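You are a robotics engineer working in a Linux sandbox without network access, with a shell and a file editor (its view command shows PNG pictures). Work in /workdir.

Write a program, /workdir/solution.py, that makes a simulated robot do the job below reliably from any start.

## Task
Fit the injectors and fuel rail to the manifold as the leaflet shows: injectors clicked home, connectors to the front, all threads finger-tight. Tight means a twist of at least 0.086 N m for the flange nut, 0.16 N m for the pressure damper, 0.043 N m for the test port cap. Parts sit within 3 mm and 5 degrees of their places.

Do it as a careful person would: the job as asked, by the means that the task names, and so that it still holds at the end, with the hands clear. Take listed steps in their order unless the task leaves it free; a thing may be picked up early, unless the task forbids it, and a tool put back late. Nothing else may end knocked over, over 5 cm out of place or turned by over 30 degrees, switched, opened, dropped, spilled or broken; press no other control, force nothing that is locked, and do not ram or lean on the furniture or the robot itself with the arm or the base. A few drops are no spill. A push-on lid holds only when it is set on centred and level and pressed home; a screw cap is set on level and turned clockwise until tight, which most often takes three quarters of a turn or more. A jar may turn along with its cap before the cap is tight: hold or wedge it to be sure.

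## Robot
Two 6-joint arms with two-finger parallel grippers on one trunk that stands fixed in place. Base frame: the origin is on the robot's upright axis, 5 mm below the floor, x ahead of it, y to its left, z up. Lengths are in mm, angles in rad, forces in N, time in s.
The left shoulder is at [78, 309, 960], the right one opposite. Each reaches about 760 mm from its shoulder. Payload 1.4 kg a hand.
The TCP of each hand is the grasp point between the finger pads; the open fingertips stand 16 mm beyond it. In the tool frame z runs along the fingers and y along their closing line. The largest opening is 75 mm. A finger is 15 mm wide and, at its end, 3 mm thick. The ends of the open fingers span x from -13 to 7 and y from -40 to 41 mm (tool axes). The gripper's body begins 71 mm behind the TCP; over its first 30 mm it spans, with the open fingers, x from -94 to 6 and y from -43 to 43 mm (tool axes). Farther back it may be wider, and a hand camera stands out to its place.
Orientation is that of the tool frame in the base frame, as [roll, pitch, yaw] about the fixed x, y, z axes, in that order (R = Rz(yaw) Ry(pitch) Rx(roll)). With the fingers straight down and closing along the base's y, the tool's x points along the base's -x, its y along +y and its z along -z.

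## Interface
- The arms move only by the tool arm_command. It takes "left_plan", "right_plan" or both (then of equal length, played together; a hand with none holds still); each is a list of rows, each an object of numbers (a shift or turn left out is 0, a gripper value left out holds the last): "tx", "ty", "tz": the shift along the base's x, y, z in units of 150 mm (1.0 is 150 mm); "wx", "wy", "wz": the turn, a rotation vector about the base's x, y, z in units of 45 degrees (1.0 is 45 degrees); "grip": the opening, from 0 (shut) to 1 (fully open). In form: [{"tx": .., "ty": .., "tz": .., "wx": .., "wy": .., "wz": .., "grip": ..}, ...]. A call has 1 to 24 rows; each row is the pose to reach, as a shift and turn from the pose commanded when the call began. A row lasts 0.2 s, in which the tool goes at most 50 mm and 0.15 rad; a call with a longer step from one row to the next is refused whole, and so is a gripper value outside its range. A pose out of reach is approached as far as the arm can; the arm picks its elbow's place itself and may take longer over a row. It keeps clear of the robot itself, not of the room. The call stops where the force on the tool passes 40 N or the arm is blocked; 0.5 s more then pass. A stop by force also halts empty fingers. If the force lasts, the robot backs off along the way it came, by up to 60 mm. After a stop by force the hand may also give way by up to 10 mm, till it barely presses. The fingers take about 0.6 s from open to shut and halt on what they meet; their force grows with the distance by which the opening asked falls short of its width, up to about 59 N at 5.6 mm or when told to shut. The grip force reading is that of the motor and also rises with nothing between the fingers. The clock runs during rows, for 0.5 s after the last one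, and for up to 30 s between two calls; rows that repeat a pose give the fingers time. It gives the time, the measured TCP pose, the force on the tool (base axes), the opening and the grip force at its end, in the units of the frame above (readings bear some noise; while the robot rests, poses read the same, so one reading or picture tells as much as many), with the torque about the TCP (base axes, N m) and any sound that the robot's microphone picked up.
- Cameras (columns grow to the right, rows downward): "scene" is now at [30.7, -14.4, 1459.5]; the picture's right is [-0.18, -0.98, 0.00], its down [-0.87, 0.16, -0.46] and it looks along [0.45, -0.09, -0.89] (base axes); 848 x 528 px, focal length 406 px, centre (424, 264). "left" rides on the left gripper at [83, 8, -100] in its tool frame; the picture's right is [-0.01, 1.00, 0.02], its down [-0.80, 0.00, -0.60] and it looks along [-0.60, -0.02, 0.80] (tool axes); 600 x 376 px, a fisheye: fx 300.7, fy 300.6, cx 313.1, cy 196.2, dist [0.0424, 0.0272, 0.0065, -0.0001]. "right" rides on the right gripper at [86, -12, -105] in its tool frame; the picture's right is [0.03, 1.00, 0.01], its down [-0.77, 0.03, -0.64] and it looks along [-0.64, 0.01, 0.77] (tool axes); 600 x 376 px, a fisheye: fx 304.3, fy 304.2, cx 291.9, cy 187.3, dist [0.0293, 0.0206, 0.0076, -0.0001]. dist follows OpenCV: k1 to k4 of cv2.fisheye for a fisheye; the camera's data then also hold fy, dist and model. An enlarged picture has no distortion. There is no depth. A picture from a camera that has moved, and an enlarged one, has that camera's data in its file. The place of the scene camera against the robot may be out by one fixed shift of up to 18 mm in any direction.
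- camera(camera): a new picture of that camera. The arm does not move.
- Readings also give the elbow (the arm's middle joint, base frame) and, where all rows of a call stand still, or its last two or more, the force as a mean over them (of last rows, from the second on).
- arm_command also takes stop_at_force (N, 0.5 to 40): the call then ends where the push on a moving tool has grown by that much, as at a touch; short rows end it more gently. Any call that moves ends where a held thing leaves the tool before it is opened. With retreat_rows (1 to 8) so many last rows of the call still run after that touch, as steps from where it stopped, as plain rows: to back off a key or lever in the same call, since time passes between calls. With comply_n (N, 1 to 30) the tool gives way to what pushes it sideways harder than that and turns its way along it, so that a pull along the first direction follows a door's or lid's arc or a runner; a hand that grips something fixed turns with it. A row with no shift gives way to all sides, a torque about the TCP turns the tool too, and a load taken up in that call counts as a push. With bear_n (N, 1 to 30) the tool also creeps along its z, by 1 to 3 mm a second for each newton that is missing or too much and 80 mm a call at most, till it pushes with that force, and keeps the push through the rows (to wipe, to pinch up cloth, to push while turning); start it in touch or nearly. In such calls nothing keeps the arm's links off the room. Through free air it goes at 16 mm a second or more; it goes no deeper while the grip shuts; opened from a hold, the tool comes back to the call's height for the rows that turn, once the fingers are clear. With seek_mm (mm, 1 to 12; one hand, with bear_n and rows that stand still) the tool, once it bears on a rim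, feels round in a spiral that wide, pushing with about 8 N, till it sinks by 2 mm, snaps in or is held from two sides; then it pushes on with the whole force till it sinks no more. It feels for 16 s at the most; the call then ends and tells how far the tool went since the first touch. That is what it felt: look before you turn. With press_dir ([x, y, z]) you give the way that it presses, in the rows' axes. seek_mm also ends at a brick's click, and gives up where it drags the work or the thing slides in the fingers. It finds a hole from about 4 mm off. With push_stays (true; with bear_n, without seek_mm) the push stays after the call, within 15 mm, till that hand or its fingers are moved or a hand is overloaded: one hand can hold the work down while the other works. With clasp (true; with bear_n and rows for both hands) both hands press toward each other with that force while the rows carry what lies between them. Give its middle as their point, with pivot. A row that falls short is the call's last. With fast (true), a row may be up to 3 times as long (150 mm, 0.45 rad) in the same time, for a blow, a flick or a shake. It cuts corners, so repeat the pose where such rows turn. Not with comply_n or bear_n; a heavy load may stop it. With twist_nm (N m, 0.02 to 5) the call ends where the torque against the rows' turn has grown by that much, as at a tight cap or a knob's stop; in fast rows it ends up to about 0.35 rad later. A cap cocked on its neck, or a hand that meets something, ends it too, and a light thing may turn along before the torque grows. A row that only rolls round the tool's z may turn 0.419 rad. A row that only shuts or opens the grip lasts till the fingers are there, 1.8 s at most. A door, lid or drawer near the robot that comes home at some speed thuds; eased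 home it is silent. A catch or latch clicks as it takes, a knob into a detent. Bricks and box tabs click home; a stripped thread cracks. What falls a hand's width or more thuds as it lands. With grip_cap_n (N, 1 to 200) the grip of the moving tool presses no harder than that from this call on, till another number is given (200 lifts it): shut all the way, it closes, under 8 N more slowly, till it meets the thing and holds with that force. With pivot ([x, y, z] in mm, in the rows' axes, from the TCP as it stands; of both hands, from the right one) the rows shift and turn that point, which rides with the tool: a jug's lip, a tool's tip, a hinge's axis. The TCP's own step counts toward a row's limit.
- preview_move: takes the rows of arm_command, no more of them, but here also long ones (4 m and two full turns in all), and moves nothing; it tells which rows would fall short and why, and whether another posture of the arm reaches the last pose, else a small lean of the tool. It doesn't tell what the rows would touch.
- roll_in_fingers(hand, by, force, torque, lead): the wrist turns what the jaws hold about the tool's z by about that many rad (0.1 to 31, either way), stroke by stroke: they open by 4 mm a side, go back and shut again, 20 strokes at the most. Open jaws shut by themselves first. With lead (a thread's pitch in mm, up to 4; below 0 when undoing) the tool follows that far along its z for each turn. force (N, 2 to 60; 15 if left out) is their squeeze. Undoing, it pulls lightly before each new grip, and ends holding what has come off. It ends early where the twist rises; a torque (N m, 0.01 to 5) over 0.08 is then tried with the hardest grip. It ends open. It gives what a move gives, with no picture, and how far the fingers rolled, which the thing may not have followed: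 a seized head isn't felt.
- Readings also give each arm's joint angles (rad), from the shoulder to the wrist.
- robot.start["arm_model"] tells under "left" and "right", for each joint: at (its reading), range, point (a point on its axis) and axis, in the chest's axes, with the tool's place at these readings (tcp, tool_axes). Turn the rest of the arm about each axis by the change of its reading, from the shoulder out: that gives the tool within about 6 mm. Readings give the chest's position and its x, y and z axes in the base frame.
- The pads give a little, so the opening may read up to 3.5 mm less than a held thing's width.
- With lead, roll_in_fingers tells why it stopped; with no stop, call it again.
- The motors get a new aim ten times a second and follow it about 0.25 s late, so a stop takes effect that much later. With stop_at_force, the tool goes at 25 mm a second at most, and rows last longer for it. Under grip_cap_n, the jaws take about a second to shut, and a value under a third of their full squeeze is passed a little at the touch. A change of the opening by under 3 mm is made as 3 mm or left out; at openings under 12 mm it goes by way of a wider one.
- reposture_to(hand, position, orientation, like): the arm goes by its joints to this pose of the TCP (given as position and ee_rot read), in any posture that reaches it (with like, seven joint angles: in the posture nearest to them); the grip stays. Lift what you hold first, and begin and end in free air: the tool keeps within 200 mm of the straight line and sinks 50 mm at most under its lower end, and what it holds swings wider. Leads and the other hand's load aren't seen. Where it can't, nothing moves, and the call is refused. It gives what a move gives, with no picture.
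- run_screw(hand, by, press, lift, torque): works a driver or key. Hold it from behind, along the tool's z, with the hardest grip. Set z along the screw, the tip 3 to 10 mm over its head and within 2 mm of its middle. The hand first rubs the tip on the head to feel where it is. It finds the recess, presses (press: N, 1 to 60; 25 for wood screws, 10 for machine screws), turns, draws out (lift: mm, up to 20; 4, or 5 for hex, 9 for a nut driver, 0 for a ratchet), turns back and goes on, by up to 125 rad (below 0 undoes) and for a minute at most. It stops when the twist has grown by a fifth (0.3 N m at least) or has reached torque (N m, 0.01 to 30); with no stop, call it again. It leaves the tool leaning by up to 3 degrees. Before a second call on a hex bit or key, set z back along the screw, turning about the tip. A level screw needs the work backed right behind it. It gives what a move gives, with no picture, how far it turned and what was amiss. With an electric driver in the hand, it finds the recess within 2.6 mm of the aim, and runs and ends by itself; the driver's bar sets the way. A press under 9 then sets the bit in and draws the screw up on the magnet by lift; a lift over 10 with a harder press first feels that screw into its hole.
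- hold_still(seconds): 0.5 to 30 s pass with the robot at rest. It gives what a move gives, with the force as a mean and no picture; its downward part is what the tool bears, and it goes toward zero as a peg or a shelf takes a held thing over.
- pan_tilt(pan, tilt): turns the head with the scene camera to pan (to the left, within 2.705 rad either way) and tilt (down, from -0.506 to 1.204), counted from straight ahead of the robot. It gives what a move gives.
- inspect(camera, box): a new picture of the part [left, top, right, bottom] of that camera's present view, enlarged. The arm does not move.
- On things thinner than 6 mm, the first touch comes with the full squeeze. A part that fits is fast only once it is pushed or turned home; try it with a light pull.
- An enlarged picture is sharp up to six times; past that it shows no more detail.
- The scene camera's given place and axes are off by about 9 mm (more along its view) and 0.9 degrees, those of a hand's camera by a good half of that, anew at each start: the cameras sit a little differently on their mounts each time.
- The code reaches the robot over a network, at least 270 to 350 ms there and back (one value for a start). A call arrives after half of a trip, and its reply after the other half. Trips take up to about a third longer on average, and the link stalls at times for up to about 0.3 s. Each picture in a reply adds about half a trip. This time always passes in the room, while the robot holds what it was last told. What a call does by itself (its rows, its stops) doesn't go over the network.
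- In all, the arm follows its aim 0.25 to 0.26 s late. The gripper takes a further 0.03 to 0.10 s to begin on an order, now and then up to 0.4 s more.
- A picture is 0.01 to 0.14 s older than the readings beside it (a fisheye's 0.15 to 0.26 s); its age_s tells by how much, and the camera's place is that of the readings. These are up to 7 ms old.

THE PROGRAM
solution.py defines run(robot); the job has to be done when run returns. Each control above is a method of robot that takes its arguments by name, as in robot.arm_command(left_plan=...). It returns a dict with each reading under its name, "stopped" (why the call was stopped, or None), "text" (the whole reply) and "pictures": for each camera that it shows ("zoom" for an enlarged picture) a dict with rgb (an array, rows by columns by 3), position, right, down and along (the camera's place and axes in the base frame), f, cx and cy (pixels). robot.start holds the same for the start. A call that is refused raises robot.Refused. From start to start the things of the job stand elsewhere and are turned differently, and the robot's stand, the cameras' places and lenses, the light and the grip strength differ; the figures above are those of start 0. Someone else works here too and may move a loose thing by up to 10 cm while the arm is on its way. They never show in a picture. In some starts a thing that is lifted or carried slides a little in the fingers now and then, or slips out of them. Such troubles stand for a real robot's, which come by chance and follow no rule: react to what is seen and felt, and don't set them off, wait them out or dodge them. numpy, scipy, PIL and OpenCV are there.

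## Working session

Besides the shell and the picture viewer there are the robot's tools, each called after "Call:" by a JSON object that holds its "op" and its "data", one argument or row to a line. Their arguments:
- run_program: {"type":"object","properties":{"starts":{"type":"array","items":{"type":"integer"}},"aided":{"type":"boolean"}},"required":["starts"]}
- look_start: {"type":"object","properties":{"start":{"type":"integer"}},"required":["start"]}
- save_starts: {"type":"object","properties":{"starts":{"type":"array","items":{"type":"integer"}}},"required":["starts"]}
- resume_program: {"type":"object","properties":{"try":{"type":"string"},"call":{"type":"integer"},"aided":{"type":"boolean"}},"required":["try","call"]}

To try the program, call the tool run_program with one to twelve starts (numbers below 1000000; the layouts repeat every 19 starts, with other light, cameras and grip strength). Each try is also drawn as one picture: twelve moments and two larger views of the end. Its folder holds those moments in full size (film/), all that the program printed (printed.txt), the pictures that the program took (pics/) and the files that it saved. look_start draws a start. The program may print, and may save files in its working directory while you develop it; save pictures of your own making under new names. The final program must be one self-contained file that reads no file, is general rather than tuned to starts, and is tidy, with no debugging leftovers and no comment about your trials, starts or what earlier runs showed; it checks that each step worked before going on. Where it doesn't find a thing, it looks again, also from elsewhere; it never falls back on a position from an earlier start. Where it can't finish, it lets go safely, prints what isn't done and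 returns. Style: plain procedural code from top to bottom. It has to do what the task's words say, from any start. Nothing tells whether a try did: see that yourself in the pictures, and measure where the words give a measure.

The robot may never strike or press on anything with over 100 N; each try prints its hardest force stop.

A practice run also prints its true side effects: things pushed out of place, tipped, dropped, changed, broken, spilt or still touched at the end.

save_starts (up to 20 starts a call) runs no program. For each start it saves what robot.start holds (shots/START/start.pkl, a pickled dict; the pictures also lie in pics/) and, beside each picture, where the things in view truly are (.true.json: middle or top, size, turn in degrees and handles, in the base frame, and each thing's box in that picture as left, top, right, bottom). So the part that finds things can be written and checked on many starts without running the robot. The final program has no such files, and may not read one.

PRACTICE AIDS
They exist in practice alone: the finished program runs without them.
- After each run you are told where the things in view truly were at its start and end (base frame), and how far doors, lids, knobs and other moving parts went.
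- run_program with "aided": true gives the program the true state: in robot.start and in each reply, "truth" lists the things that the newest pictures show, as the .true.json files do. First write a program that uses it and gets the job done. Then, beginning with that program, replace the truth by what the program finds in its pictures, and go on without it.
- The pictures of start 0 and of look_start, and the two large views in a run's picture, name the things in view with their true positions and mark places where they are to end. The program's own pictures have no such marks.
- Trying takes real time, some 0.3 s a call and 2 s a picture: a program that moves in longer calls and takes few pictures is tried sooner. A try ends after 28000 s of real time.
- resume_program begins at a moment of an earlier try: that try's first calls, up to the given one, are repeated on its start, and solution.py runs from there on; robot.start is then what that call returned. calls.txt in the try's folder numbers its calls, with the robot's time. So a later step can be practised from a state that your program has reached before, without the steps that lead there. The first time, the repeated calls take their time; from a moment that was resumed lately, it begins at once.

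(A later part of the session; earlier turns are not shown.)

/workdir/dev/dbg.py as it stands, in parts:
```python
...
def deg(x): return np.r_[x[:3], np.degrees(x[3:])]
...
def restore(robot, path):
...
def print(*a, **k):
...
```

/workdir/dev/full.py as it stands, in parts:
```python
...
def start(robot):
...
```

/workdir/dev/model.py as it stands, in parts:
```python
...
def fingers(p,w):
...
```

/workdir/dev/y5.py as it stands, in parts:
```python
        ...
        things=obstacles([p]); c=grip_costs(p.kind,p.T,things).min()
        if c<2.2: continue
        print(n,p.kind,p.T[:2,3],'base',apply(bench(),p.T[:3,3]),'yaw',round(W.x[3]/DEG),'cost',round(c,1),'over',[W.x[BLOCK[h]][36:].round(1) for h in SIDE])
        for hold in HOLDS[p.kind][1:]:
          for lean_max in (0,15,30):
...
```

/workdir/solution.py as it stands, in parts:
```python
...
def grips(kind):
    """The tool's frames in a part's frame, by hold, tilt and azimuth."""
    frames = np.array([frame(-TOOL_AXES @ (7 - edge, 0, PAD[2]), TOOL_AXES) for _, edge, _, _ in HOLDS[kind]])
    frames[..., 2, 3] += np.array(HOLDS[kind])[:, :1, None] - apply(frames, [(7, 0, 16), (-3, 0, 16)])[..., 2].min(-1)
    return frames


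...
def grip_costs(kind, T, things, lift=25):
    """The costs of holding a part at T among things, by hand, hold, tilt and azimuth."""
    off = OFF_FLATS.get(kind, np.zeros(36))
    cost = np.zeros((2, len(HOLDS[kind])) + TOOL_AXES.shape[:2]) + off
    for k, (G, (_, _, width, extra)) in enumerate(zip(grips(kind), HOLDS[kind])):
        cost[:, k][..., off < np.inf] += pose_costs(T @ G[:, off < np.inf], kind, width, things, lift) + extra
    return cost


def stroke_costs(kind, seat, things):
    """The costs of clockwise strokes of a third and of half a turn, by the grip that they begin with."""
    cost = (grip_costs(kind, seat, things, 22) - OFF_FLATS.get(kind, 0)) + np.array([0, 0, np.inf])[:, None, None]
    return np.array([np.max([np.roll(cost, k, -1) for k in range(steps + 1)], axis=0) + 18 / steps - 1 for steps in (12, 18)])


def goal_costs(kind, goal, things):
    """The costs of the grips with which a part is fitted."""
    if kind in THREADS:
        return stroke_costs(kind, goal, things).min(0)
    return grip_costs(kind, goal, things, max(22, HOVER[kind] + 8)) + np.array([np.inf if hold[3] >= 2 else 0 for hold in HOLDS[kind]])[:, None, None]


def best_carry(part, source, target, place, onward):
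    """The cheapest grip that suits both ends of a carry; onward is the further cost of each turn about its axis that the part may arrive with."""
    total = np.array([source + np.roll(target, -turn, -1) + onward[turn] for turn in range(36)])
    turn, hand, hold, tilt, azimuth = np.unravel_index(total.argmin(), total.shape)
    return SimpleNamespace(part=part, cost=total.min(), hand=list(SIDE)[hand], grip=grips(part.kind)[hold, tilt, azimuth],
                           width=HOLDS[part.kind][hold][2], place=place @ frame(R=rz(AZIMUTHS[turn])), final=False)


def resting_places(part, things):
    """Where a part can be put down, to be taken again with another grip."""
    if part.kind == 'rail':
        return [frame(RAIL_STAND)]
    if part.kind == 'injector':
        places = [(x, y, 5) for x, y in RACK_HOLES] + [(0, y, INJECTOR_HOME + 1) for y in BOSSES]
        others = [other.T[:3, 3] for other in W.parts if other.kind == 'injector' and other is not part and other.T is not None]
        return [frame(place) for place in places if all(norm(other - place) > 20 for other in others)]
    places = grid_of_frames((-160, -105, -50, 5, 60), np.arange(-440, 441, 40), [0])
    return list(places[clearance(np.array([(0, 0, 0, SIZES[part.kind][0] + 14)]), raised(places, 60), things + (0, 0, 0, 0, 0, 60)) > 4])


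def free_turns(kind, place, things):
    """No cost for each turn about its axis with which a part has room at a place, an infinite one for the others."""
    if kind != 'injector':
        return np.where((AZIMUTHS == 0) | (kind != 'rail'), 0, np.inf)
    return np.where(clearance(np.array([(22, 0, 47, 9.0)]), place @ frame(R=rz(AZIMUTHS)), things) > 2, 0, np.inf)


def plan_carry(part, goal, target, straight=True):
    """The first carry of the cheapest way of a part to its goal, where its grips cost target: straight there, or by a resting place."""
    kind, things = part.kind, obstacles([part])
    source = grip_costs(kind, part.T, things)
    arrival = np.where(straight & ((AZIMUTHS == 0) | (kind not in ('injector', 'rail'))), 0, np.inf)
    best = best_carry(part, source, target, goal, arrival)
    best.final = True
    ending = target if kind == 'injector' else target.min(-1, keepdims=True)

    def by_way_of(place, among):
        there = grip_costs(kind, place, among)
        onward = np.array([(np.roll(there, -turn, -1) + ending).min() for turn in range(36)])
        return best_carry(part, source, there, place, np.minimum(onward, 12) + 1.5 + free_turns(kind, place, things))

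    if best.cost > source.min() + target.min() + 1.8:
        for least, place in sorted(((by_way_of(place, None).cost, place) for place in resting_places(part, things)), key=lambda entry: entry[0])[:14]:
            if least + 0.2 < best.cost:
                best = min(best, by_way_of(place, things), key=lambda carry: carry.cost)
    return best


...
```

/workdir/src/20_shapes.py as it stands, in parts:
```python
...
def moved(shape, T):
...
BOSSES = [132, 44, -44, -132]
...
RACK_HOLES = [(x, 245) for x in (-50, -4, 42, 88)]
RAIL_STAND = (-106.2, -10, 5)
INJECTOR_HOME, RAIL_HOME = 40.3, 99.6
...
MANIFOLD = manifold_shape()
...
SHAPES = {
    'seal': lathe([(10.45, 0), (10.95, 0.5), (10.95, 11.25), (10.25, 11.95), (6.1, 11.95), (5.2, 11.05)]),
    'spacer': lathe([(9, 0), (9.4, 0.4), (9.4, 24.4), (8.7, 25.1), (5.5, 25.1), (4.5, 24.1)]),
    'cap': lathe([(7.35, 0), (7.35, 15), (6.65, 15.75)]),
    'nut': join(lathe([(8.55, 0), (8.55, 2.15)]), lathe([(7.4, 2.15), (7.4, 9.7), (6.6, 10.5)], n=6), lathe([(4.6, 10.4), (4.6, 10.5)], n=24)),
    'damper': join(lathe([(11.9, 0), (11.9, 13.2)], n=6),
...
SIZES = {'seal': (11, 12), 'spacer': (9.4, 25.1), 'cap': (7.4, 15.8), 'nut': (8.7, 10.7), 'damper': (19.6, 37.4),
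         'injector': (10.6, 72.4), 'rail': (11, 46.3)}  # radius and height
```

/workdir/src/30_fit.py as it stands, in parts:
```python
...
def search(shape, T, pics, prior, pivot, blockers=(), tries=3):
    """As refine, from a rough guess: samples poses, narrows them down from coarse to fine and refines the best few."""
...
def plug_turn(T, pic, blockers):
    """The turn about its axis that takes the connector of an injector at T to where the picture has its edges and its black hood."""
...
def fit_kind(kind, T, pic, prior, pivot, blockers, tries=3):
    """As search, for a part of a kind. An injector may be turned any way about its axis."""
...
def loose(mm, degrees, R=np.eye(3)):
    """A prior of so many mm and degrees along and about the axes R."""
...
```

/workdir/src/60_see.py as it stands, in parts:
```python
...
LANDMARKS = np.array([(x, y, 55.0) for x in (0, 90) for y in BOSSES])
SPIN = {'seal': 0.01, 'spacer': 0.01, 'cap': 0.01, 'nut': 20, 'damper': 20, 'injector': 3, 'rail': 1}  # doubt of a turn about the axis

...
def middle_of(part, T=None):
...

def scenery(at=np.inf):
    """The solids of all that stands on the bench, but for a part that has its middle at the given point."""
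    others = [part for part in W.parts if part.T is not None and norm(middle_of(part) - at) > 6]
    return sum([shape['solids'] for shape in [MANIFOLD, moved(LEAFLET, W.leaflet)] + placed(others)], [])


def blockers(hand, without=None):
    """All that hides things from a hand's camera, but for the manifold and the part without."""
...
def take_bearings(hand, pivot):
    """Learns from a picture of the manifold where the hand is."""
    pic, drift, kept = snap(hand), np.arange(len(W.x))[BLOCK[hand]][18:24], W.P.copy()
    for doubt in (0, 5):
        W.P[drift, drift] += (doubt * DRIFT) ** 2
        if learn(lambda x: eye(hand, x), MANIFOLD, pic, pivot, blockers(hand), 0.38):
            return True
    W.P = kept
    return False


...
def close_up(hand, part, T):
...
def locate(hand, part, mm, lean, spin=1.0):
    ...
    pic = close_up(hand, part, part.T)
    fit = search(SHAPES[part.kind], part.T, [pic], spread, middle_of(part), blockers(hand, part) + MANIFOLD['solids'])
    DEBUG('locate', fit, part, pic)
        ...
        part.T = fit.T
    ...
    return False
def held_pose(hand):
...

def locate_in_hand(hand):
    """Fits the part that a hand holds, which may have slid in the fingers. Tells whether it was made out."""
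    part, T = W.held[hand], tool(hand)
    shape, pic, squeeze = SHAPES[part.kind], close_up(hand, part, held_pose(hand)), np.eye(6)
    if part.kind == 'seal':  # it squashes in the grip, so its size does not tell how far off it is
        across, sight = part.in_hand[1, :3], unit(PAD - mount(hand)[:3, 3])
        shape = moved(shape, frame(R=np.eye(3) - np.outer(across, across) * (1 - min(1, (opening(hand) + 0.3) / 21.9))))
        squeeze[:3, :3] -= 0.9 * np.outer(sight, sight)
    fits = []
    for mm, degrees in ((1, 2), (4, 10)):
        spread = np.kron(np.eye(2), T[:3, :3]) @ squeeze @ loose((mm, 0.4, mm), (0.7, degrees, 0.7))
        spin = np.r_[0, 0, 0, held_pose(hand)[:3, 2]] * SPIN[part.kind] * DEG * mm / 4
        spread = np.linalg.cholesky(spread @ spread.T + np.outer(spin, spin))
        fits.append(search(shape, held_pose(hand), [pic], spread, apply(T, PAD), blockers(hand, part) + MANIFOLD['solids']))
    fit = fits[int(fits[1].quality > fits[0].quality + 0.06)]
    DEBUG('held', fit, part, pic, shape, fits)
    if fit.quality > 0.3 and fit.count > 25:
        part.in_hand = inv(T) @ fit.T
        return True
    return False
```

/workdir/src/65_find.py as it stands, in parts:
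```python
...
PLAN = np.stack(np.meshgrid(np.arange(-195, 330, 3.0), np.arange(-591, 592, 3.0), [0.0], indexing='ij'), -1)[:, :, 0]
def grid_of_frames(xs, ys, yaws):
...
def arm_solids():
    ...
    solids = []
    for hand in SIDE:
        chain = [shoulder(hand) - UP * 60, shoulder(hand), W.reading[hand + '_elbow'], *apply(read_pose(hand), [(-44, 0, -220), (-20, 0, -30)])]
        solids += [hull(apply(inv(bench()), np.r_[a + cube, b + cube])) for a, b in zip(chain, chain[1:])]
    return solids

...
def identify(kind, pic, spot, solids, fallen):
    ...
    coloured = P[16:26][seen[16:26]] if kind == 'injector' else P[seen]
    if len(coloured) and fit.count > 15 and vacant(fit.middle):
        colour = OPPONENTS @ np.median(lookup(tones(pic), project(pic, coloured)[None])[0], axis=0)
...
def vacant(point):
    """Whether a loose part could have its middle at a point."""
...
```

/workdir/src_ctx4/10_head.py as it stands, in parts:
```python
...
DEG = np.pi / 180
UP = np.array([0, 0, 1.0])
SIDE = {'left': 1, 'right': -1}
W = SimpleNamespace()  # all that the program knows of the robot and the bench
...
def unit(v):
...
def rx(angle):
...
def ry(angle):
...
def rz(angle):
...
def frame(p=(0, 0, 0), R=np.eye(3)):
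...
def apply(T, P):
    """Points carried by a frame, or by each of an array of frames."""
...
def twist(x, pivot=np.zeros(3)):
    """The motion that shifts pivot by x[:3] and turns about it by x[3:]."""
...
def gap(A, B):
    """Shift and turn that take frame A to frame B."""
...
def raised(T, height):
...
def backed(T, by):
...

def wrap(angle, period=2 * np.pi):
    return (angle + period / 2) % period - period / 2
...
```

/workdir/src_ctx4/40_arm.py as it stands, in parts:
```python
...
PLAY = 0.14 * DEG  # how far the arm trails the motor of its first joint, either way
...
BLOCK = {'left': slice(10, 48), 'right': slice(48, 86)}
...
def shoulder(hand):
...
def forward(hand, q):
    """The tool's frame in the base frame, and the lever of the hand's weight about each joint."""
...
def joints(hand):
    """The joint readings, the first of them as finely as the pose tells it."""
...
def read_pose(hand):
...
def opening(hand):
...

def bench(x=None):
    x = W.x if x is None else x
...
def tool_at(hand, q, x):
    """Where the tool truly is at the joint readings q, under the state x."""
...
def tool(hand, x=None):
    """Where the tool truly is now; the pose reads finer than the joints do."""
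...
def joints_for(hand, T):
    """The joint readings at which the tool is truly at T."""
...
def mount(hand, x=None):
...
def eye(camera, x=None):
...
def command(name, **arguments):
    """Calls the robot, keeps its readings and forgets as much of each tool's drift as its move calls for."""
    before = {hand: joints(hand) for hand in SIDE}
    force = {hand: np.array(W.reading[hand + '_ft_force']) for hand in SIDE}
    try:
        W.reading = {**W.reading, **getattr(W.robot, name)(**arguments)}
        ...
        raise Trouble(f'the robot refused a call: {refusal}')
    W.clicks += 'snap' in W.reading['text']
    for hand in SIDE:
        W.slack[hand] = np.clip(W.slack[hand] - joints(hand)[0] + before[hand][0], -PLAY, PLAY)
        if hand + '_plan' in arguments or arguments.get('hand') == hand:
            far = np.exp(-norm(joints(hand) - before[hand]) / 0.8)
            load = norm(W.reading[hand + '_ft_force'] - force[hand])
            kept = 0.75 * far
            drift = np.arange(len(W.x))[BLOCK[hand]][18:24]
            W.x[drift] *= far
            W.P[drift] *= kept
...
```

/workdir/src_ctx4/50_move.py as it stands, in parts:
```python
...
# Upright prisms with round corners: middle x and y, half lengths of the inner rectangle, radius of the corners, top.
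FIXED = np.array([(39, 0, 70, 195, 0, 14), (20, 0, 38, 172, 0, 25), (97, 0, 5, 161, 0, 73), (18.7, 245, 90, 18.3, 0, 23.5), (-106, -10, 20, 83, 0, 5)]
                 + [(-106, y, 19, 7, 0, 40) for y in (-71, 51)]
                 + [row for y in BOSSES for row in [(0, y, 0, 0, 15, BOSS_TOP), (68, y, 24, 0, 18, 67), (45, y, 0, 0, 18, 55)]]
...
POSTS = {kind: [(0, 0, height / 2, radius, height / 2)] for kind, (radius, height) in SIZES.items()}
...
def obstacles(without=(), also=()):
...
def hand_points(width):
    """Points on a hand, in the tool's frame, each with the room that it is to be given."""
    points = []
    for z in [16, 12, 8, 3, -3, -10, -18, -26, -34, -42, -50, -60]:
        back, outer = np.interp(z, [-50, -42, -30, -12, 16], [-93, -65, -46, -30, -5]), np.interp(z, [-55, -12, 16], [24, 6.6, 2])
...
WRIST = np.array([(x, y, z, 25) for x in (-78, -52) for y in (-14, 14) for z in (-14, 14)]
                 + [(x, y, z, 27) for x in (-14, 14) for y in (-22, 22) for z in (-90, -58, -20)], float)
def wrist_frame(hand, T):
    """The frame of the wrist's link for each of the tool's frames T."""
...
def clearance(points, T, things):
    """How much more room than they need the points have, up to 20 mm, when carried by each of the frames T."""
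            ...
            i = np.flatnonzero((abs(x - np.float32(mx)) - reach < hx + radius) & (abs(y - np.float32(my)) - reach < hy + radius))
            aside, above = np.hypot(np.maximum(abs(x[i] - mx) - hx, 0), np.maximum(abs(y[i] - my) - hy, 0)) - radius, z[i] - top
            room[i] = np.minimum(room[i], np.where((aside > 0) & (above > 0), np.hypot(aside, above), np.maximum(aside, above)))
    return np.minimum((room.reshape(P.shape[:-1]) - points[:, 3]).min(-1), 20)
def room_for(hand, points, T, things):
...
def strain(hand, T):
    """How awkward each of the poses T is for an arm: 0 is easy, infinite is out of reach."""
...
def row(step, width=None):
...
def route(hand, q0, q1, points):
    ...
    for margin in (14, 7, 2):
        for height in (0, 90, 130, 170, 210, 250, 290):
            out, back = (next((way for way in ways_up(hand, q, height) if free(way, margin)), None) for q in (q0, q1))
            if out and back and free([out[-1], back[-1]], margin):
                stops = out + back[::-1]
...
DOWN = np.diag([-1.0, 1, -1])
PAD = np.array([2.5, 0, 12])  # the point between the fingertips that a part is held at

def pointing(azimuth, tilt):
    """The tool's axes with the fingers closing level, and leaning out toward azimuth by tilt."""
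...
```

View /workdir/pics/v.png

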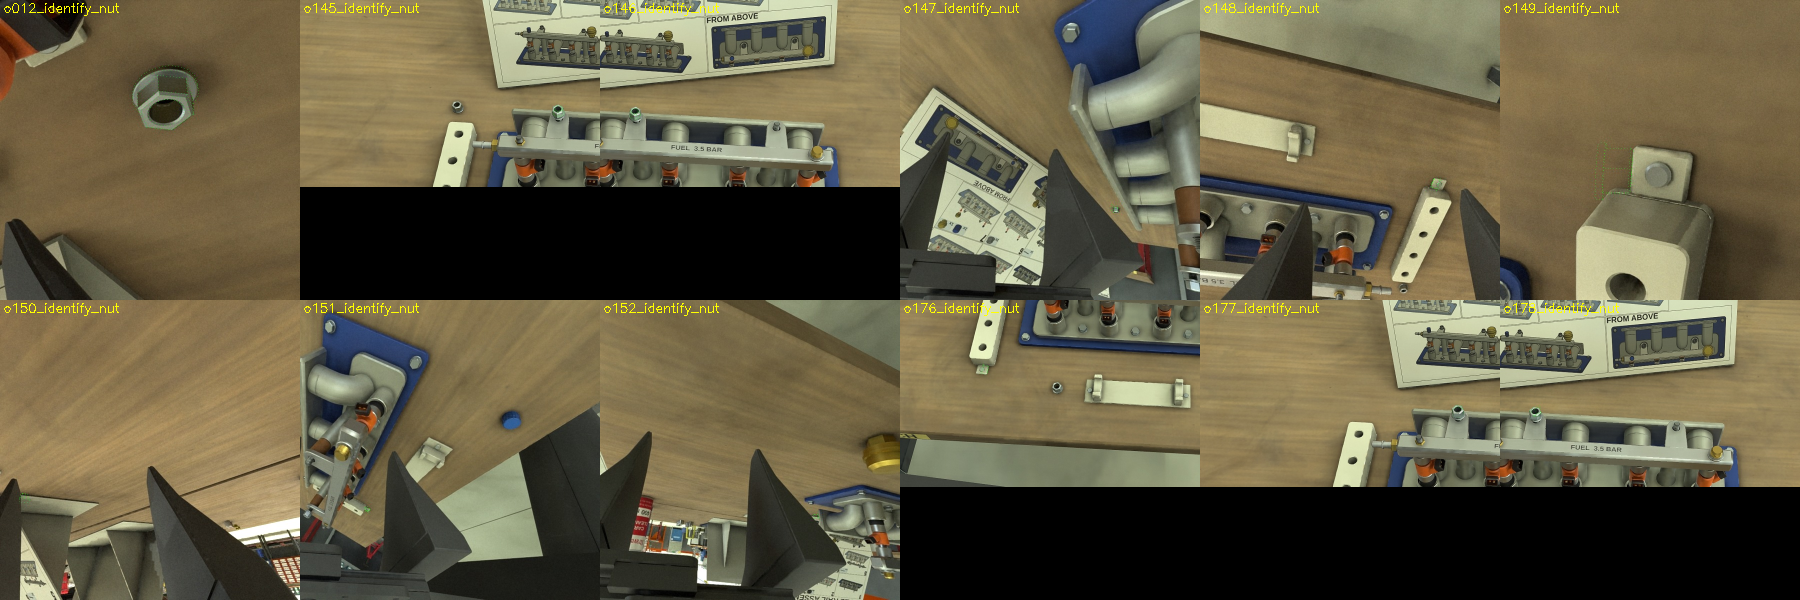

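```bash
cd /workdir && cat > dev/ed.py <<'E'
def edit(name,*pairs):
    p='/workdir/'+name; s=open(p).read()
    for a,b in zip(pairs[::2],pairs[1::2]):
        assert s.count(a)==1,(name,s.count(a),a[:70])
        s=s.replace(a,b)
    open(p,'w').write(s)
def setdef(name,fn,text):
    import re
    p='/workdir/'+name; s=open(p).read()
    m=re.search(r'^def '+fn+r'\(.*?\n\n\n',s,re.S|re.M); assert m,fn
    open(p,'w').write(s[:m.start()]+(text.strip('\n')+'\n\n\n' if text else '')+s[m.end():])
E
python - <<'E'
exec(open('/workdir/dev/ed.py').read())
edit('src/10_head.py','''def wrap(angle''','''def withdrawn(T, by):
    """A tool's frame, moved halfway between straight up and back along its fingers."""
    return frame(unit(UP - T[..., :3, 2]) * by) @ T


def lean_of(T):
    return np.arccos(np.clip(T[2, 2], -1, 1)) / DEG


def wrap(angle''')
edit('src/20_shapes.py','RAIL_STAND = (','RACK_BOLTS = np.array([(-79, 245), (116, 245)])\nRAIL_STAND = (')
edit('src/40_arm.py',
"""    force = {hand: np.array(W.reading[hand + '_ft_force']) for hand in SIDE}
""","""    pushed = {hand: push(hand) for hand in SIDE}
""",
"""    W.clicks += 'snap' in W.reading['text']
    for hand in SIDE:
""","""    for hand in SIDE:
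        if W.held[hand] and 'snap' in W.reading['text']:
            W.held[hand].clicked = True
""",
"norm(W.reading[hand + '_ft_force'] - force[hand])","norm(push(hand) - pushed[hand])",
"""            drift = np.arange(len(W.x))[BLOCK[hand]][18:24]
""","""            drift = drift_of(hand)
""",
"def bench(x=None):",'''def push(hand):
    return np.array(W.reading[hand + '_ft_force'])


def drift_of(hand):
    return np.arange(len(W.x))[BLOCK[hand]][18:24]


def bench(x=None):''')
edit('src/50_move.py',"(18.7, 245, 90, 18.3, 0, 23.5), (-106, -10, 20, 83, 0, 5)]\n                 + [","(18.7, 245, 90, 18.3, 0, 23.5)]\n                 + [(18.7, 245, 105, 8, 0, 5), (-106, -10, 20, 83, 0, 5)] + [",
"""        for height in (0, 90, 130, 170, 210, 250, 290):
            out, back = (next((way for way in ways_up(hand, q, height) if free(way, margin)), None) for q in (q0, q1))
""","""        for height, lift in [(height, 0) for height in (0, 90, 130, 170, 210, 250)] + [(170, 0.15), (130, 0.25), (170, 0.3), (90, 0.45)]:
            out, back = (next((way for way in ways_up(hand, q, height, lift) if free(way, margin)), None) for q in (q0, q1))
""")
setdef('src/50_move.py','ways_up','''
def ways_up(hand, q, height, lift):
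    """Lists of joint readings that take a hand from q up to a height, and then lift the whole arm by an angle."""
    T = tool_at(hand, q, W.x)
    inward = unit((apply(inv(bench()), shoulder(hand)) - T[:3, 3]) * [1, 1, 0])
    ways = [[]] * int(T[2, 3] >= height)
    for back in (0, 40, 80):
        for nearer in (0, 30, 70):
            ways.append([backed(T, back)] * (back > 0) + [frame(UP * max(0, height - backed(T, back)[2, 3]) + inward * nearer) @ backed(T, back)])
    for stops in ways:
        if all(strain(hand, stop) < np.inf for stop in stops):
            way = [q] + [joints_for(hand, stop) for stop in stops]
            yield way + [way[-1] - lift * np.eye(6)[1]] * (lift > 0)
''')
setdef('src/50_move.py','glide','''
def glide(hand, T, within=2.0):
    """Takes a hand straight to T, and goes after what it falls short by. Tells whether nothing was in its way."""
    most = max(norm(push(hand)) + 8, 16)
    for attempt in range(4):
        q, short = joints_for(hand, T), gap(tool(hand), T)
        if attempt and max(norm(short[:3]), 100 * norm(short[3:]) - 1) < within + 0.15 * attempt:
            break
        swing = q[0] - W.slack[hand] - joints(hand)[0]
        q[0] += np.sign(swing) * PLAY if abs(swing) > PLAY / 3 else -W.slack[hand]
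        step = gap(read_pose(hand), forward(hand, q)[0])
        rows = int(np.clip(np.ceil(max(norm(step[:3]) / 15, norm(step[3:]) / 0.12)), 1, 24))
        stopped = command('arm_command', **{hand + '_plan': [row(step * k / rows) for k in range(1, rows + 1)]})['stopped']
        DEBUG('glide', hand, T)
        if stopped or norm(push(hand)) > most:
            return False
    return True
''')
setdef('src/50_move.py','nudge','')
setdef('src/50_move.py','pointing','')
setdef('src/50_move.py','follow','''
def follow(hand, path, **options):
    """Takes a hand through a list of joint readings. Tells whether nothing stopped it."""
    poses = [read_pose(hand)] + [forward(hand, q)[0] for q in path]
    for k in range(0, len(path), 24):
        rows = [row(gap(poses[k], T)) for T in poses[k + 1:k + 25]]
        if command('arm_command', **{hand + '_plan': rows}, **options)['stopped']:
            return False
    return True
''')
edit('src/60_see.py',"np.arange(len(W.x))[BLOCK[hand]][18:24]","drift_of(hand)",
"fit = search(SHAPES[part.kind], part.T, [pic], spread,","fit = fit_kind(part.kind, part.T, pic, spread,")
setdef('src/60_see.py','locate_in_hand','''
def locate_in_hand(hand):
    """Fits the part that a hand holds, which may have slid from where it was gripped. Tells whether it was made out."""
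    part, T = W.held[hand], tool(hand)
    shape, pic, solids = SHAPES[part.kind], close_up(hand, part, held_pose(hand)), blockers(hand, part) + MANIFOLD['solids']
    if part.kind == 'seal':  # it squashes in the grip
        across = part.gripped[1, :3]
        shape = moved(shape, frame(R=np.eye(3) - np.outer(across, across) * (1 - min(1, (opening(hand) + 0.3) / 21.9))))
    sight = unit(PAD - mount(hand)[:3, 3])
    shallow = np.eye(6)
    shallow[:3, :3] -= 0.85 * np.outer(sight, sight) * (part.kind in LOW)  # the size of a small part does not tell how far off it is

    def within(mm, degrees):
        spread = np.kron(np.eye(2), T[:3, :3]) @ shallow @ loose((mm, 0.4, mm), (0.7, degrees, 0.7))
        spin = np.r_[0, 0, 0, held_pose(hand)[:3, 2]] * min(SPIN[part.kind], 2.5 * mm) * DEG
        return search(shape, T @ part.gripped, [pic], np.linalg.cholesky(spread @ spread.T + np.outer(spin, spin)), apply(T, PAD), solids)

    fits = near, slid = within(1, 2), within(4, 10)
    fit = slid if slid.quality > near.quality + 0.06 else near
    if fit is slid and fit.quality > 0.3:
        part.gripped = inv(T) @ fit.T
    turn = plug_turn(fit.T, pic, solids) if part.kind == 'injector' else 0
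    if abs(turn) > 4 * DEG:
        part.gripped = inv(T) @ fit.T @ frame(R=rz(turn))
        fit = within(1, 2)
    DEBUG('held', fit, part, pic, shape, fits)
    if fit.quality > 0.3 and fit.count > 25:
        part.in_hand = inv(T) @ fit.T
        return True
    return False
''')
edit('src/20_shapes.py',"  # radius and height\n","  # radius and height\nLOW = ('seal', 'nut', 'cap')\n")
edit('src/65_find.py',"    if len(coloured) and fit.count > 15 and vacant(fit.middle):","    bolt = kind == 'nut' and norm(RACK_BOLTS - fit.middle[:2], axis=1).min() < 12\n    if len(coloured) and fit.count > 15 and vacant(fit.middle) and not bolt:")
E
cat > src/70_plan.py <<'E'
# ---------------------------------------------------------------- choosing grips

AZIMUTHS = np.arange(36) * 10 * DEG
TILTS = np.r_[-44:-30:6, -24:16:8, 16:65:4] * DEG
TOOL_AXES = rz(AZIMUTHS) @ ry(-TILTS)[:, None] @ DOWN
# The holds of each kind: how far up the part the fingertips end, how far from the fingers' flat edge its axis runs,
# the opening to come with, and what the hold costs.
HOLDS = {'seal': [(5, 4.5, 33, 0), (6, 4, 28, 0.4)],
         'injector': [(55.5, 4.5, 27, 0), (55.5, 4.5, 21, 0.3)],
         'spacer': [(11, 4.5, 30, 0), (16, 4, 25, 0.4)],
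         'nut': [(3.3, 4.5, 27, 0), (3.3, 4, 23, 0.4)],
         'cap': [(5.5, 4.5, 26, 0), (8, 4, 21, 0.4)],
         'damper': [(17, 4.5, 51, 0), (25, 4, 44, 0.6)],
         'rail': [(18, 4.5 + y, 36, (y / 40) ** 2) for y in range(-50, 51, 10)]}
GRIPPED = {'seal': (16.5, 23), 'injector': (10.5, 14.7), 'spacer': (16.3, 19.5), 'nut': (11, 15.2), 'cap': (12.5, 15.5), 'damper': (32.5, 40),
           'rail': (20, 23.5)}  # the openings at which a part is properly held
FORCES = {'seal': 7, 'injector': 200, 'spacer': 40, 'nut': 40, 'cap': 40, 'damper': 200, 'rail': 200}
# What an azimuth costs: a nut is best held by its flats, an injector with its connector toward the camera, the rail only across.
BY_AZIMUTH = {'nut': np.resize([0, 0.5, 1.5, 2.5, 1.5, 0.5], 36), 'injector': np.clip(0.3 + np.cos(AZIMUTHS), 0, 1),
              'rail': np.where(np.arange(36) % 18 == 9, 0, np.inf)}
HOVER = {'seal': 8, 'injector': 23, 'spacer': 45, 'rail': 20, 'nut': 14, 'cap': 13, 'damper': 14}  # how far over its place a part is lined up
THREADS = {'nut': (1.25, 0.15), 'cap': (1.0, 0.11), 'damper': (1.5, 0.22)}  # pitch, and the twist that tells of the seat


def grips(kind):
    """The tool's frames in a part's frame, by hold, tilt and azimuth."""
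    frames = np.array([frame(-TOOL_AXES @ (7 - edge, 0, PAD[2]), TOOL_AXES) for _, edge, _, _ in HOLDS[kind]])
    frames[..., 2, 3] += np.array(HOLDS[kind])[:, :1, None] - apply(frames, [(7, 0, 16), (-3, 0, 16)])[..., 2].min(-1)
    return frames


def pose_costs(T, kind, width, things, lift, least=-1.5):
    """For each hand, the cost of the poses T, which it comes to from above and lifts straight up from, with at least so much room."""
    ways = [(T, width), (raised(T, lift), width), (withdrawn(T, 14), width), (withdrawn(T, 35), width), (T, GRIPPED[kind][0] + 2)]
    lean, tilt = np.arcsin(np.clip(T[..., 2, 1], -1, 1)), np.arccos(np.clip(-T[..., 2, 2], -1, 1))
    cost = np.array([np.max([strain(hand, way) for way, _ in ways[:4]], axis=0) + (0 if hand in W.hands else np.inf) for hand in SIDE])
    cost += np.where(abs(lean) < 0.5, 8 * lean ** 2 + tilt ** 2 + (tilt > 0.93), np.inf)
    for way, opened in ways if things is not None else []:
        reached, room = (cost < np.inf).any(0), np.zeros(cost.shape)
        room[:, reached] = clearance(hand_points(opened), way[reached], things)
        for k, hand in enumerate(SIDE):
            room[k, reached] = np.minimum(room[k, reached], clearance(WRIST, wrist_frame(hand, way[reached]), things))
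        cost += np.where(room > least, np.maximum(0, 1 - room / 4) ** 2 / 2 + np.maximum(0, -room), np.inf)
    return cost


def grip_costs(kind, T, things, lift=25):
    """The costs of holding a part at T among things, by hand, hold, tilt and azimuth."""
    extra = BY_AZIMUTH.get(kind, np.zeros(36))
    cost = np.zeros((2, len(HOLDS[kind])) + TOOL_AXES.shape[:2]) + extra
    for k, (G, (_, _, width, price)) in enumerate(zip(grips(kind), HOLDS[kind])):
        cost[:, k][..., extra < np.inf] += pose_costs(T @ G[:, extra < np.inf], kind, width, things, lift) + price
    return cost


def stroke_costs(kind, seat, things):
    """The costs of clockwise strokes of a third and of half a turn, by the grip that they begin with."""
    cost = grip_costs(kind, seat, things, 22) - BY_AZIMUTH.get(kind, 0)
    return np.array([np.max([np.roll(cost, k, -1) for k in range(steps + 1)], axis=0) + 18 / steps - 1 for steps in (12, 18)])


def goal_costs(kind, goal, things):
    """The costs of the grips with which a part is fitted."""
    return stroke_costs(kind, goal, things).min(0) if kind in THREADS else grip_costs(kind, goal, things, max(22, HOVER[kind] + 8))


def best_carry(part, source, target, place, onward):
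    """The cheapest grip that suits both ends of a carry; onward is the further cost of each turn about its axis that the part may arrive with."""
    total = np.array([source + np.roll(target, -turn, -1) + onward[turn] for turn in range(36)])
    turn, hand, hold, tilt, azimuth = np.unravel_index(total.argmin(), total.shape)
    return SimpleNamespace(part=part, cost=total.min(), hand=list(SIDE)[hand], grip=grips(part.kind)[hold, tilt, azimuth],
                           width=HOLDS[part.kind][hold][2], place=place @ frame(R=rz(AZIMUTHS[turn])), final=False, slide=None)


def resting_places(part, things):
    """Where a part can be put down, to be taken again with another grip."""
    if part.kind == 'rail':
        return [frame(RAIL_STAND)]
    if part.kind == 'injector':
        places = [(x, y, 5) for x, y in RACK_HOLES] + [(0, y, INJECTOR_HOME + 1) for y in BOSSES]
        others = [other.T[:3, 3] for other in W.parts if other.kind == 'injector' and other is not part and other.T is not None]
        return [frame(place) for place in places if all(norm(other - place) > 20 for other in others)]
    places = grid_of_frames((-160, -105, -50, 5, 60), np.arange(-440, 441, 40), [0])
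    return list(places[room_beside(part.kind, places, things) > 18])


def room_beside(kind, T, things):
    """The room between things and a part on the bench, at each of the poses T."""
    posts = np.array(POSTS[kind])[:, :4]
    return clearance(posts, frame(UP * 60, np.diag([1, 1, 0])) @ T, things + (0, 0, 0, 0, 0, 60))


def free_turns(kind, place, things):
    """No cost for each turn about its axis with which a part has room at a place, an infinite one for the others."""
    if kind != 'injector':
        return np.where((AZIMUTHS == 0) | (kind != 'rail'), 0, np.inf)
    return np.where(clearance(np.array([(22, 0, 47, 9.0)]), place @ frame(R=rz(AZIMUTHS)), things) > 2, 0, np.inf)


def plan_carry(part, goal, target, straight=True):
    """The first carry of the cheapest way of a part to its goal, where its grips cost target: straight there, or by a resting place."""
    kind, things = part.kind, obstacles([part])
    source = grip_costs(kind, part.T, things)
    cramped = on_bench(part) and source.min() > grip_costs(kind, part.T, None).min() + 2
    for T in part.shunned:
        source += 1.5 * (np.einsum('...ij,ij', (part.T @ grips(kind))[..., :3, :3], T[:3, :3]) > 2.8)
    arrival = np.where(straight & ((AZIMUTHS == 0) | (kind not in ('injector', 'rail'))), 0, np.inf)
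    best = best_carry(part, source, target, goal, arrival)
    best.final = True
    ending = target if kind == 'injector' else target.min(-1, keepdims=True)

    def by_way_of(place, among):
        there = grip_costs(kind, place, among)
        onward = np.array([(np.roll(there, -turn, -1) + ending).min() for turn in range(36)])
        return best_carry(part, source, there, place, np.minimum(onward, 12) + 1.5 + free_turns(kind, place, things))

    if best.cost > source.min() + target.min() + 1.8:
        for least, place in sorted(((by_way_of(place, None).cost, place) for place in resting_places(part, things)), key=lambda entry: entry[0])[:14]:
            if least + 0.2 < best.cost:
                best = min(best, by_way_of(place, things), key=lambda carry: carry.cost)
    best.cramped = cramped
    return best


def best_pinch(part, things):
    """The cheapest pinch of a part's top, or of its middle if it lies; the hand may lean every way."""
    (radius, height), axis = SIZES[part.kind], part.T[:3, 2]
    standing, width = abs(axis[2]) > 0.9, 2 * radius + 7
    point = middle_of(part) + height * (0.4 * UP if standing else -0.12 * axis)
    if part.kind == 'injector':
        x, y, z = apply(part.T, (18, 0, 45))
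        things = np.r_[things, [(x, y, 0, 0, 8, z + 8)]]
    low, high = np.array([(-np.pi, -0.49, -0.8, 2, 3), (np.pi, 0.49, 1.1, 6, 9)])  # azimuth, lean, tilt, and the bite from edge and tip
    X = W.random.uniform(low, high, (5000, 5))
    for scatter in (0.04, 0.02, 0.01, 0):
        T = frame(point, rz(X[:, 0]) @ rx(X[:, 1]) @ ry(-X[:, 2]) @ DOWN) @ frame(np.c_[X[:, 3] - 7, 0 * X[:, 3], X[:, 4] - 16])
        across = abs(T[:, :3, 1] @ axis) < (1 if standing else 0.1)
        X, T = X[across], T[across]
        cost = pose_costs(T, part.kind, width, things, 4, -8) + 5 / X[:, 3] + 10 / X[:, 4]
        kept = X[np.argsort(cost.min(0))[:20]]
        X = np.r_[kept, np.clip(np.repeat(kept, 40, 0) + W.random.normal(size=(800, 5)) * scatter * (3, 2, 2, 30, 40), low, high)]
    hand, k = np.unravel_index(cost.argmin(), cost.shape)
    return SimpleNamespace(part=part, cost=cost.min(), hand=list(SIDE)[hand], grip=inv(part.T) @ T[k], width=width, final=False)


def plan_slide(part):
    """A pinch that gets at a part in a cramped place, with the tool's poses that slide it into the open; None if there is none."""
    things = obstacles([part])
    carry = best_pinch(part, things)
    moves = W.random.uniform(-1, 1, (600, 3)) * (140, 140, 1.8) * W.random.uniform((1, 1, 0), 1, (600, 3))
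    paths = np.array([[twist(np.r_[x, y, 0, 0, 0, yaw] * share, middle_of(part)) @ part.T for share in np.linspace(0, 1, 15)] for x, y, yaw in moves])
    beside = room_beside(part.kind, paths, things)
    paths = paths[(beside.min(1) > min(3, beside[0, 0] - 0.5)) & (strain(carry.hand, paths @ carry.grip).max(1) < np.inf)
                  & (middle_of(part, paths)[:, -1, 0] > PLAN[0, 0, 0] + 50)]
    room = room_for(carry.hand, hand_points(carry.width), paths @ carry.grip, things)
    free = np.flatnonzero(room.min(1) > np.minimum(2, room[:, 0] - 0.5))
    paths = paths[free[np.argsort(-room[free, -1] - room_beside(part.kind, paths[free, -1], things) + W.random.uniform(0, 8, len(free)))][:20]]
    costs = [grip_costs(part.kind, path[-1], things).min() + norm(gap(path[0], path[-1]) / np.repeat([300, 5], 3)) for path in paths]
    DEBUG('slide', carry, costs)
    if carry.cost < np.inf and min(costs, default=np.inf) + 0.5 < grip_costs(part.kind, part.T, things).min():
        path = paths[np.argmin(costs)]
        carry.place, carry.slide = path[-1], raised(path @ carry.grip, 3)
        return carry
    return None


E
python - <<'E'
exec(open('/workdir/dev/ed.py').read())
edit('src/60_see.py','def scenery(at','''def on_bench(part):
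    return apply(part.T, SHAPES[part.kind]['edges'][:, 0])[:, 2].min() < 3


def scenery(at''')
E
cat > dev/q4.py <<'E'
exec(open('/workdir/dev/lib.py').read())
def DEBUG(what,c,*a):
    if what=='slide': print('   pinch',c.hand,round(c.cost,1),'ends',np.sort(a[0])[:5],len(a[0]))
for n in map(int,sys.argv[1:]):
    restore(SimpleNamespace(start=None),f'/workdir/data/lay{n}.pkl'); W.random=np.random.default_rng(0)
    for p in W.parts:
        if not on_bench(p): continue
        things=obstacles([p]); c,c0=grip_costs(p.kind,p.T,things).min(),grip_costs(p.kind,p.T,None).min()
        if c>c0+1.2:
            print(n,p.kind,p.T[:2,3],round(c,1),round(c0,1)); t=time.time(); s=plan_slide(p)
            if s:
                T=p.T@s.grip; point=apply(inv(T),middle_of(p)+UP*.4*SIZES[p.kind][1])
                print('   ->',deg(gap(p.T,s.place)),'room',room_for(s.hand,hand_points(s.width),T,things),'lean',round(np.degrees(np.arcsin(T[2,1]))),'tilt',round(180-lean_of(T)),'bite',np.array([7-point[0],16-point[2]]),round(time.time()-t),'s',flush=True)
E
(python dev/q4.py 0 1 2 3 4 5 6 7 8 > /tmp/a.txt 2>&1 &) ; python dev/q4.py 9 10 11 12 13 14 15 16 17 18 > /tmp/b.txt 2>&1; sleep 20; cat /tmp/a.txt /tmp/b.txt
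```

```text
0 spacer [135.84  46.78] inf 0.7
   pinch left 29.2 ends [1.78 2.97  inf  inf  inf] 6
   -> [52.99 56.64  0.    0.    0.   28.09] room -4.333333333333333 lean -14 tilt 53 bite [3.26 3.38] 2 s
1 cap [ 117.1  -115.05] 1.5 0.0
   pinch right 2.5 ends [0.08 0.09 0.1  0.11 0.13] 20
   -> [ 10.97 -18.64   0.     0.     0.     7.46] room 2.589996337890625 lean 3 tilt 4 bite [4.58 9.  ] 7 s
7 nut [269.61 148.72] 2.5 0.8
   pinch left 3.8 ends [1.71 2.02 2.17 2.48] 4
   -> [17.14 67.76  0.    0.    0.   -2.16] room 1.622273325920105 lean 0 tilt 50 bite [4.24 7.33] 2 s
8 spacer [ 274.75 -284.11] 5.7 2.3
   pinch right 5.7 ends [0.71 0.76 0.77 0.77 0.78] 20
   -> [-138.76    2.4     0.      0.      0.     17.57] room 2.964967727661133 lean 0 tilt 58 bite [5.99 5.44] 3 s
8 injector [-100.34  270.63] inf 0.9
   pinch left 3.4 ends [2.31 2.65  inf  inf  inf] 6
   -> [-25.17  97.86  -0.     0.    -0.    12.42] room 0.0 lean -4 tilt 11 bite [-7.49 33.57] 2 s
8 nut [170.37 -40.31] inf 0.5
   pinch right 5.0 ends [] 0
8 cap [ 141.38 -134.92] 1.8 0.2
   pinch right 3.1 ends [0.49 0.52 0.65] 3
   -> [  9.76 -55.16   0.     0.     0.   -15.32] room 2.2145411173502607 lean 7 tilt 24 bite [4.97 9.  ] 2 s
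10 spacer [ 120.34 -117.53] inf 0.2
   pinch right 23.5 ends [] 0
12 damper [ 130.08 -122.44] inf 0.5
   pinch right 7.2 ends [0.81 0.88 0.97 0.99 1.05] 8
   -> [ 16.71 -75.47   0.     0.     0.   -42.04] room 0.7249220847598989 lean 28 tilt 42 bite [2.86 9.  ] 2 s
12 cap [155.13  21.77] 4.5 0.5
   pinch left 4.6 ends [] 0
14 injector [-78.43 262.44] inf 0.9
   pinch right 4.0 ends [1.48 1.51 1.52 1.52 1.54] 20
   -> [-46.28  11.14  -0.    -0.    -0.   -12.75] room 0.0 lean -10 tilt 22 bite [ 7.22 35.22] 3 s
16 nut [129.4 172.2] 2.7 0.3
   pinch left 3.9 ends [1.33 1.36 1.45 1.77 1.95] 12
   -> [-0.79  8.12  0.    0.    0.   -1.9 ] room 0.9319947957992554 lean -3 tilt 41 bite [5.08 6.  ] 3 s
17 nut [139.89 157.72] 1.3 0.1
   pinch right 2.7 ends [0.31 0.33 0.37 0.38 0.39] 20
   -> [ 13.33 -33.32   0.     0.     0.   -43.11] room 1.6659464836120605 lean 0 tilt 14 bite [6.   6.69] 6 s
```

```bash
cd /workdir && python - <<'E'
exec(open('/workdir/dev/ed.py').read())
edit('src/70_plan.py',"things, 4, -8) +","things, 25, -8) +",", final=False, slide=None)",", final=False, pinch=False)","width=width, final=False)","width=width, final=False, pinch=True)")
setdef('src/70_plan.py','plan_slide','''
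def plan_shift(part):
    """The carry that takes a part from a cramped place into the open just as it lies or stands."""
    things = obstacles([part])
    carry = best_pinch(part, things)
    poses = OPEN_BENCH[:, None] @ frame(R=rz(AZIMUTHS[::2])) @ frame(middle_of(part) * (-1, -1, 0)) @ part.T
    poses = poses[room_beside(part.kind, poses, things) > 25]
    cost = pose_costs(poses @ carry.grip, part.kind, carry.width, things, 25, -4)[list(SIDE).index(carry.hand)]
    best = np.argsort(cost + W.random.uniform(0, 1, len(cost)))[:5 if lean_of(part.T) < 20 else 30]
    cost = cost[best] + [min(12, grip_costs(part.kind, T, things).min()) for T in poses[best]]
    carry.place, carry.cost = poses[best[cost.argmin()]], carry.cost + cost.min()
    return carry
''')
edit('src/70_plan.py',"""    places = grid_of_frames((-160, -105, -50, 5, 60), np.arange(-440, 441, 40), [0])
    return list(places[room_beside(part.kind, places, things) > 18])""","""    return list(OPEN_BENCH[room_beside(part.kind, OPEN_BENCH, things) > 18])""",
"""

def grips(kind):""","""OPEN_BENCH = grid_of_frames((-150, -100, -50, 5, 60), np.arange(-440, 441, 40), [0])


def grips(kind):""")
E
sed -i 's/that tells of the seatOPEN/that tells of the seat\nOPEN/' src/70_plan.py; sed -n 22,28p src/70_plan.py
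sed -i 's/plan_slide/plan_shift/; s/deg(gap(p.T,s.place))/s.hand,round(s.cost,1),s.place[:3,3],s.place[:3,2]/; s/c0+1.2/c0+2/' dev/q4.py
(python dev/q4.py 0 1 2 3 4 5 6 7 8 > /tmp/a.txt 2>&1 &) ; python dev/q4.py 9 10 11 12 13 14 15 16 17 18 > /tmp/b.txt 2>&1; sleep 10; cat /tmp/a.txt /tmp/b.txt
```

```text
THREADS = {'nut': (1.25, 0.15), 'cap': (1.0, 0.11), 'damper': (1.5, 0.22)}  # pitch, and the twist that tells of the seat
OPEN_BENCH = grid_of_frames((-150, -100, -50, 5, 60), np.arange(-440, 441, 40), [0])


def grips(kind):
    """The tool's frames in a part's frame, by hold, tilt and azimuth."""
    frames = np.array([frame(-TOOL_AXES @ (7 - edge, 0, PAD[2]), TOOL_AXES) for _, edge, _, _ in HOLDS[kind]])
0 spacer [135.84  46.78] inf 0.7
Traceback (most recent call last):
  File "/workdir/dev/q4.py", line 10, in <module>
    print(n,p.kind,p.T[:2,3],round(c,1),round(c0,1)); t=time.time(); s=plan_shift(p)
                                                                       ~~~~~~~~~~^^^
  File "/workdir/src/70_plan.py", line 155, in plan_shift
    carry.place, carry.cost = poses[best[cost.argmin()]], carry.cost + cost.min()
                                         ~~~~~~~~~~~^^
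ValueError: attempt to get argmin of an empty sequence
10 spacer [ 120.34 -117.53] inf 0.2
Traceback (most recent call last):
  File "/workdir/dev/q4.py", line 10, in <module>
    print(n,p.kind,p.T[:2,3],round(c,1),round(c0,1)); t=time.time(); s=plan_shift(p)
                                                                       ~~~~~~~~~~^^^
  File "/workdir/src/70_plan.py", line 155, in plan_shift
    carry.place, carry.cost = poses[best[cost.argmin()]], carry.cost + cost.min()
                                         ~~~~~~~~~~~^^
ValueError: attempt to get argmin of an empty sequence
```

```bash
cd /workdir && sed -i 's/poses, things) > 25\]/poses, things) > 18]/' src/70_plan.py
(python dev/q4.py 0 8 > /tmp/a.txt 2>&1 &) ; python dev/q4.py 10 12 14 16 > /tmp/b.txt 2>&1; sleep 3; cat /tmp/a.txt /tmp/b.txt
```

```text
0 spacer [135.84  46.78] inf 0.7
   -> left 24.7 [-150. -120.    0.] [0. 0. 1.] room -4.333333333333333 lean -13 tilt 52 bite [2.38 3.57] 4 s
8 spacer [ 274.75 -284.11] 5.7 2.3
   -> right 8.0 [-150.  320.    0.] [0. 0. 1.] room 2.1338253021240234 lean 0 tilt 58 bite [5.89 5.69] 3 s
8 injector [-100.34  270.63] inf 0.9
   -> left 4.2 [-140.32  354.85   12.05] [-0.27 -0.96 -0.04] room 0.0 lean 2 tilt 12 bite [-8.48 33.54] 3 s
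8 nut [170.37 -40.31] inf 0.5
   -> right 6.5 [   5. -320.    0.] [0. 0. 1.] room 0.14181514084339142 lean -9 tilt 42 bite [4.8  5.65] 3 s
10 spacer [ 120.34 -117.53] inf 0.2
   -> right 22.7 [   5. -400.    0.] [0. 0. 1.] room -3.1333333333333333 lean -16 tilt 23 bite [2.85 7.25] 3 s
12 damper [ 130.08 -122.44] inf 0.5
   -> right 9.8 [   5. -280.    0.] [0. 0. 1.] room 0.4056936793675696 lean 28 tilt 42 bite [3.02 9.  ] 4 s
12 cap [155.13  21.77] 4.5 0.5
   -> left 6.5 [-150. -120.    0.] [0. 0. 1.] room 2.05376728092096 lean -21 tilt 33 bite [5.58 5.77] 4 s
14 injector [-78.43 262.44] inf 0.9
   -> right 5.6 [  91.81 -336.79   15.35] [-0.88  0.46 -0.11] room 0.0 lean -10 tilt 22 bite [ 7.04 35.51] 4 s
16 nut [129.4 172.2] 2.7 0.3
   -> left 4.8 [  5. 320.   0.] [0. 0. 1.] room 0.8373705148696899 lean -3 tilt 39 bite [5.28 6.2 ] 4 s
```

```bash
cd /workdir && python - <<'E'
exec(open('/workdir/dev/ed.py').read())
edit('src/50_move.py',"""            aside, above = np.hypot(np.maximum(abs(x[i] - mx) - hx, 0), np.maximum(abs(y[i] - my) - hy, 0)) - radius, z[i] - top
""","""            dx, dy, above = abs(x[i] - mx) - hx, abs(y[i] - my) - hy, z[i] - top
            aside = np.where((dx > 0) & (dy > 0), np.hypot(dx, dy), np.maximum(dx, dy)) - radius
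""","(97, 0, 5, 161, 0, 73), (18.7, 245, 90, 18.3, 0, 23.5)]\n                 + [","(97.1, 0, 5.1, 161, 0, 70), (97.1, 0, 3, 159, 0, 72.8)]\n                 + [(18.7, 245, 90, 18.3, 0, 23.5), ",
"for z in [16, 12, 8, 3, -3, -10, -18, -26, -34, -42, -50, -60]:","for z in [16, 12, 8, 3, -3, -10, -18, -26, -34, -42, -50, -58, -66]:")
E
sed -i 's/for hold in HOLDS\[p.kind\]\[1:\]:/for hold in [(SIZES[p.kind][1]*.9-3,2.5,2*SIZES[p.kind][0]+6)]:/; s/if c<2.2/if c<4/' dev/y5.py; timeout 560 python dev/y5.py | sed 's/np.float64//; s/array//g'
```

```text
0 spacer [135.84  46.78] base [647.71  15.03 743.28] yaw 4 cost inf over [([0., 0.]), ([0., 0.])]
    (19.590000000000003, 2.5, 24.8) 0 ((-6.4), 'left', ([-58.,  49.,  -0.]))
    (19.590000000000003, 2.5, 24.8) 15 ((-5.7), 'left', ([-80.,  55.,   7.]))
    (19.590000000000003, 2.5, 24.8) 30 ((-4.2), 'left', ([-18.,  39., -23.]))
8 spacer [ 274.75 -284.11] base [ 781.71 -359.59  743.93] yaw 3 cost 5.7 over [([0., 0.]), ([0., 0.])]
    (19.590000000000003, 2.5, 24.8) 0 ((7.9), 'right', ([-7., 58.,  0.]))
    (19.590000000000003, 2.5, 24.8) 15 ((10.1), 'right', ([-23.,  56.,  15.]))
    (19.590000000000003, 2.5, 24.8) 30 ((14.5), 'right', ([ 21.,  54., -22.]))
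8 nut [170.37 -40.31] base [ 664.68 -121.61  743.93] yaw 3 cost inf over [([0., 0.]), ([0., 0.])]
    (6.629999999999999, 2.5, 23.4) 0 ((0.3), 'right', ([-15.,  41.,   0.]))
    (6.629999999999999, 2.5, 23.4) 15 ((3.0), 'right', ([-23.,  29.,  13.]))
    (6.629999999999999, 2.5, 23.4) 30 ((2.8), 'right', ([-24.,  26.,  17.]))
10 spacer [ 120.34 -117.53] base [ 624.74 -133.62  744.12] yaw 5 cost inf over [([0., 0.]), ([0., 0.])]
    (19.590000000000003, 2.5, 24.8) 0 ((-5.8), 'right', ([18., 26.,  0.]))
    (19.590000000000003, 2.5, 24.8) 15 ((-5.7), 'right', ([11., 24., 13.]))
    (19.590000000000003, 2.5, 24.8) 30 ((-4.5), 'right', ([10., 24., 20.]))
12 damper [ 130.08 -122.44] base [641.12 -47.58 738.67] yaw 2 cost inf over [([0., 0.]), ([0., 0.])]
    (30.659999999999997, 2.5, 45.2) 0 ((-3.2), 'right', ([-0., 38.,  0.]))
    (30.659999999999997, 2.5, 45.2) 15 ((-0.6), 'right', ([11., 35., 14.]))
    (30.659999999999997, 2.5, 45.2) 30 ((4.6), 'right', ([ 8., 31., 30.]))
12 cap [155.13  21.77] base [660.18  97.54 738.67] yaw 2 cost 4.5 over [([0., 0.]), ([0., 0.])]
    (11.22, 2.5, 20.8) 0 ((2.0), 'left', ([ 2., 35.,  0.]))
    (11.22, 2.5, 20.8) 15 ((4.3), 'left', ([  4.,  29., -15.]))
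    (11.22, 2.5, 20.8) 30 ((5.8), 'left', ([  4.,  26., -23.]))
```

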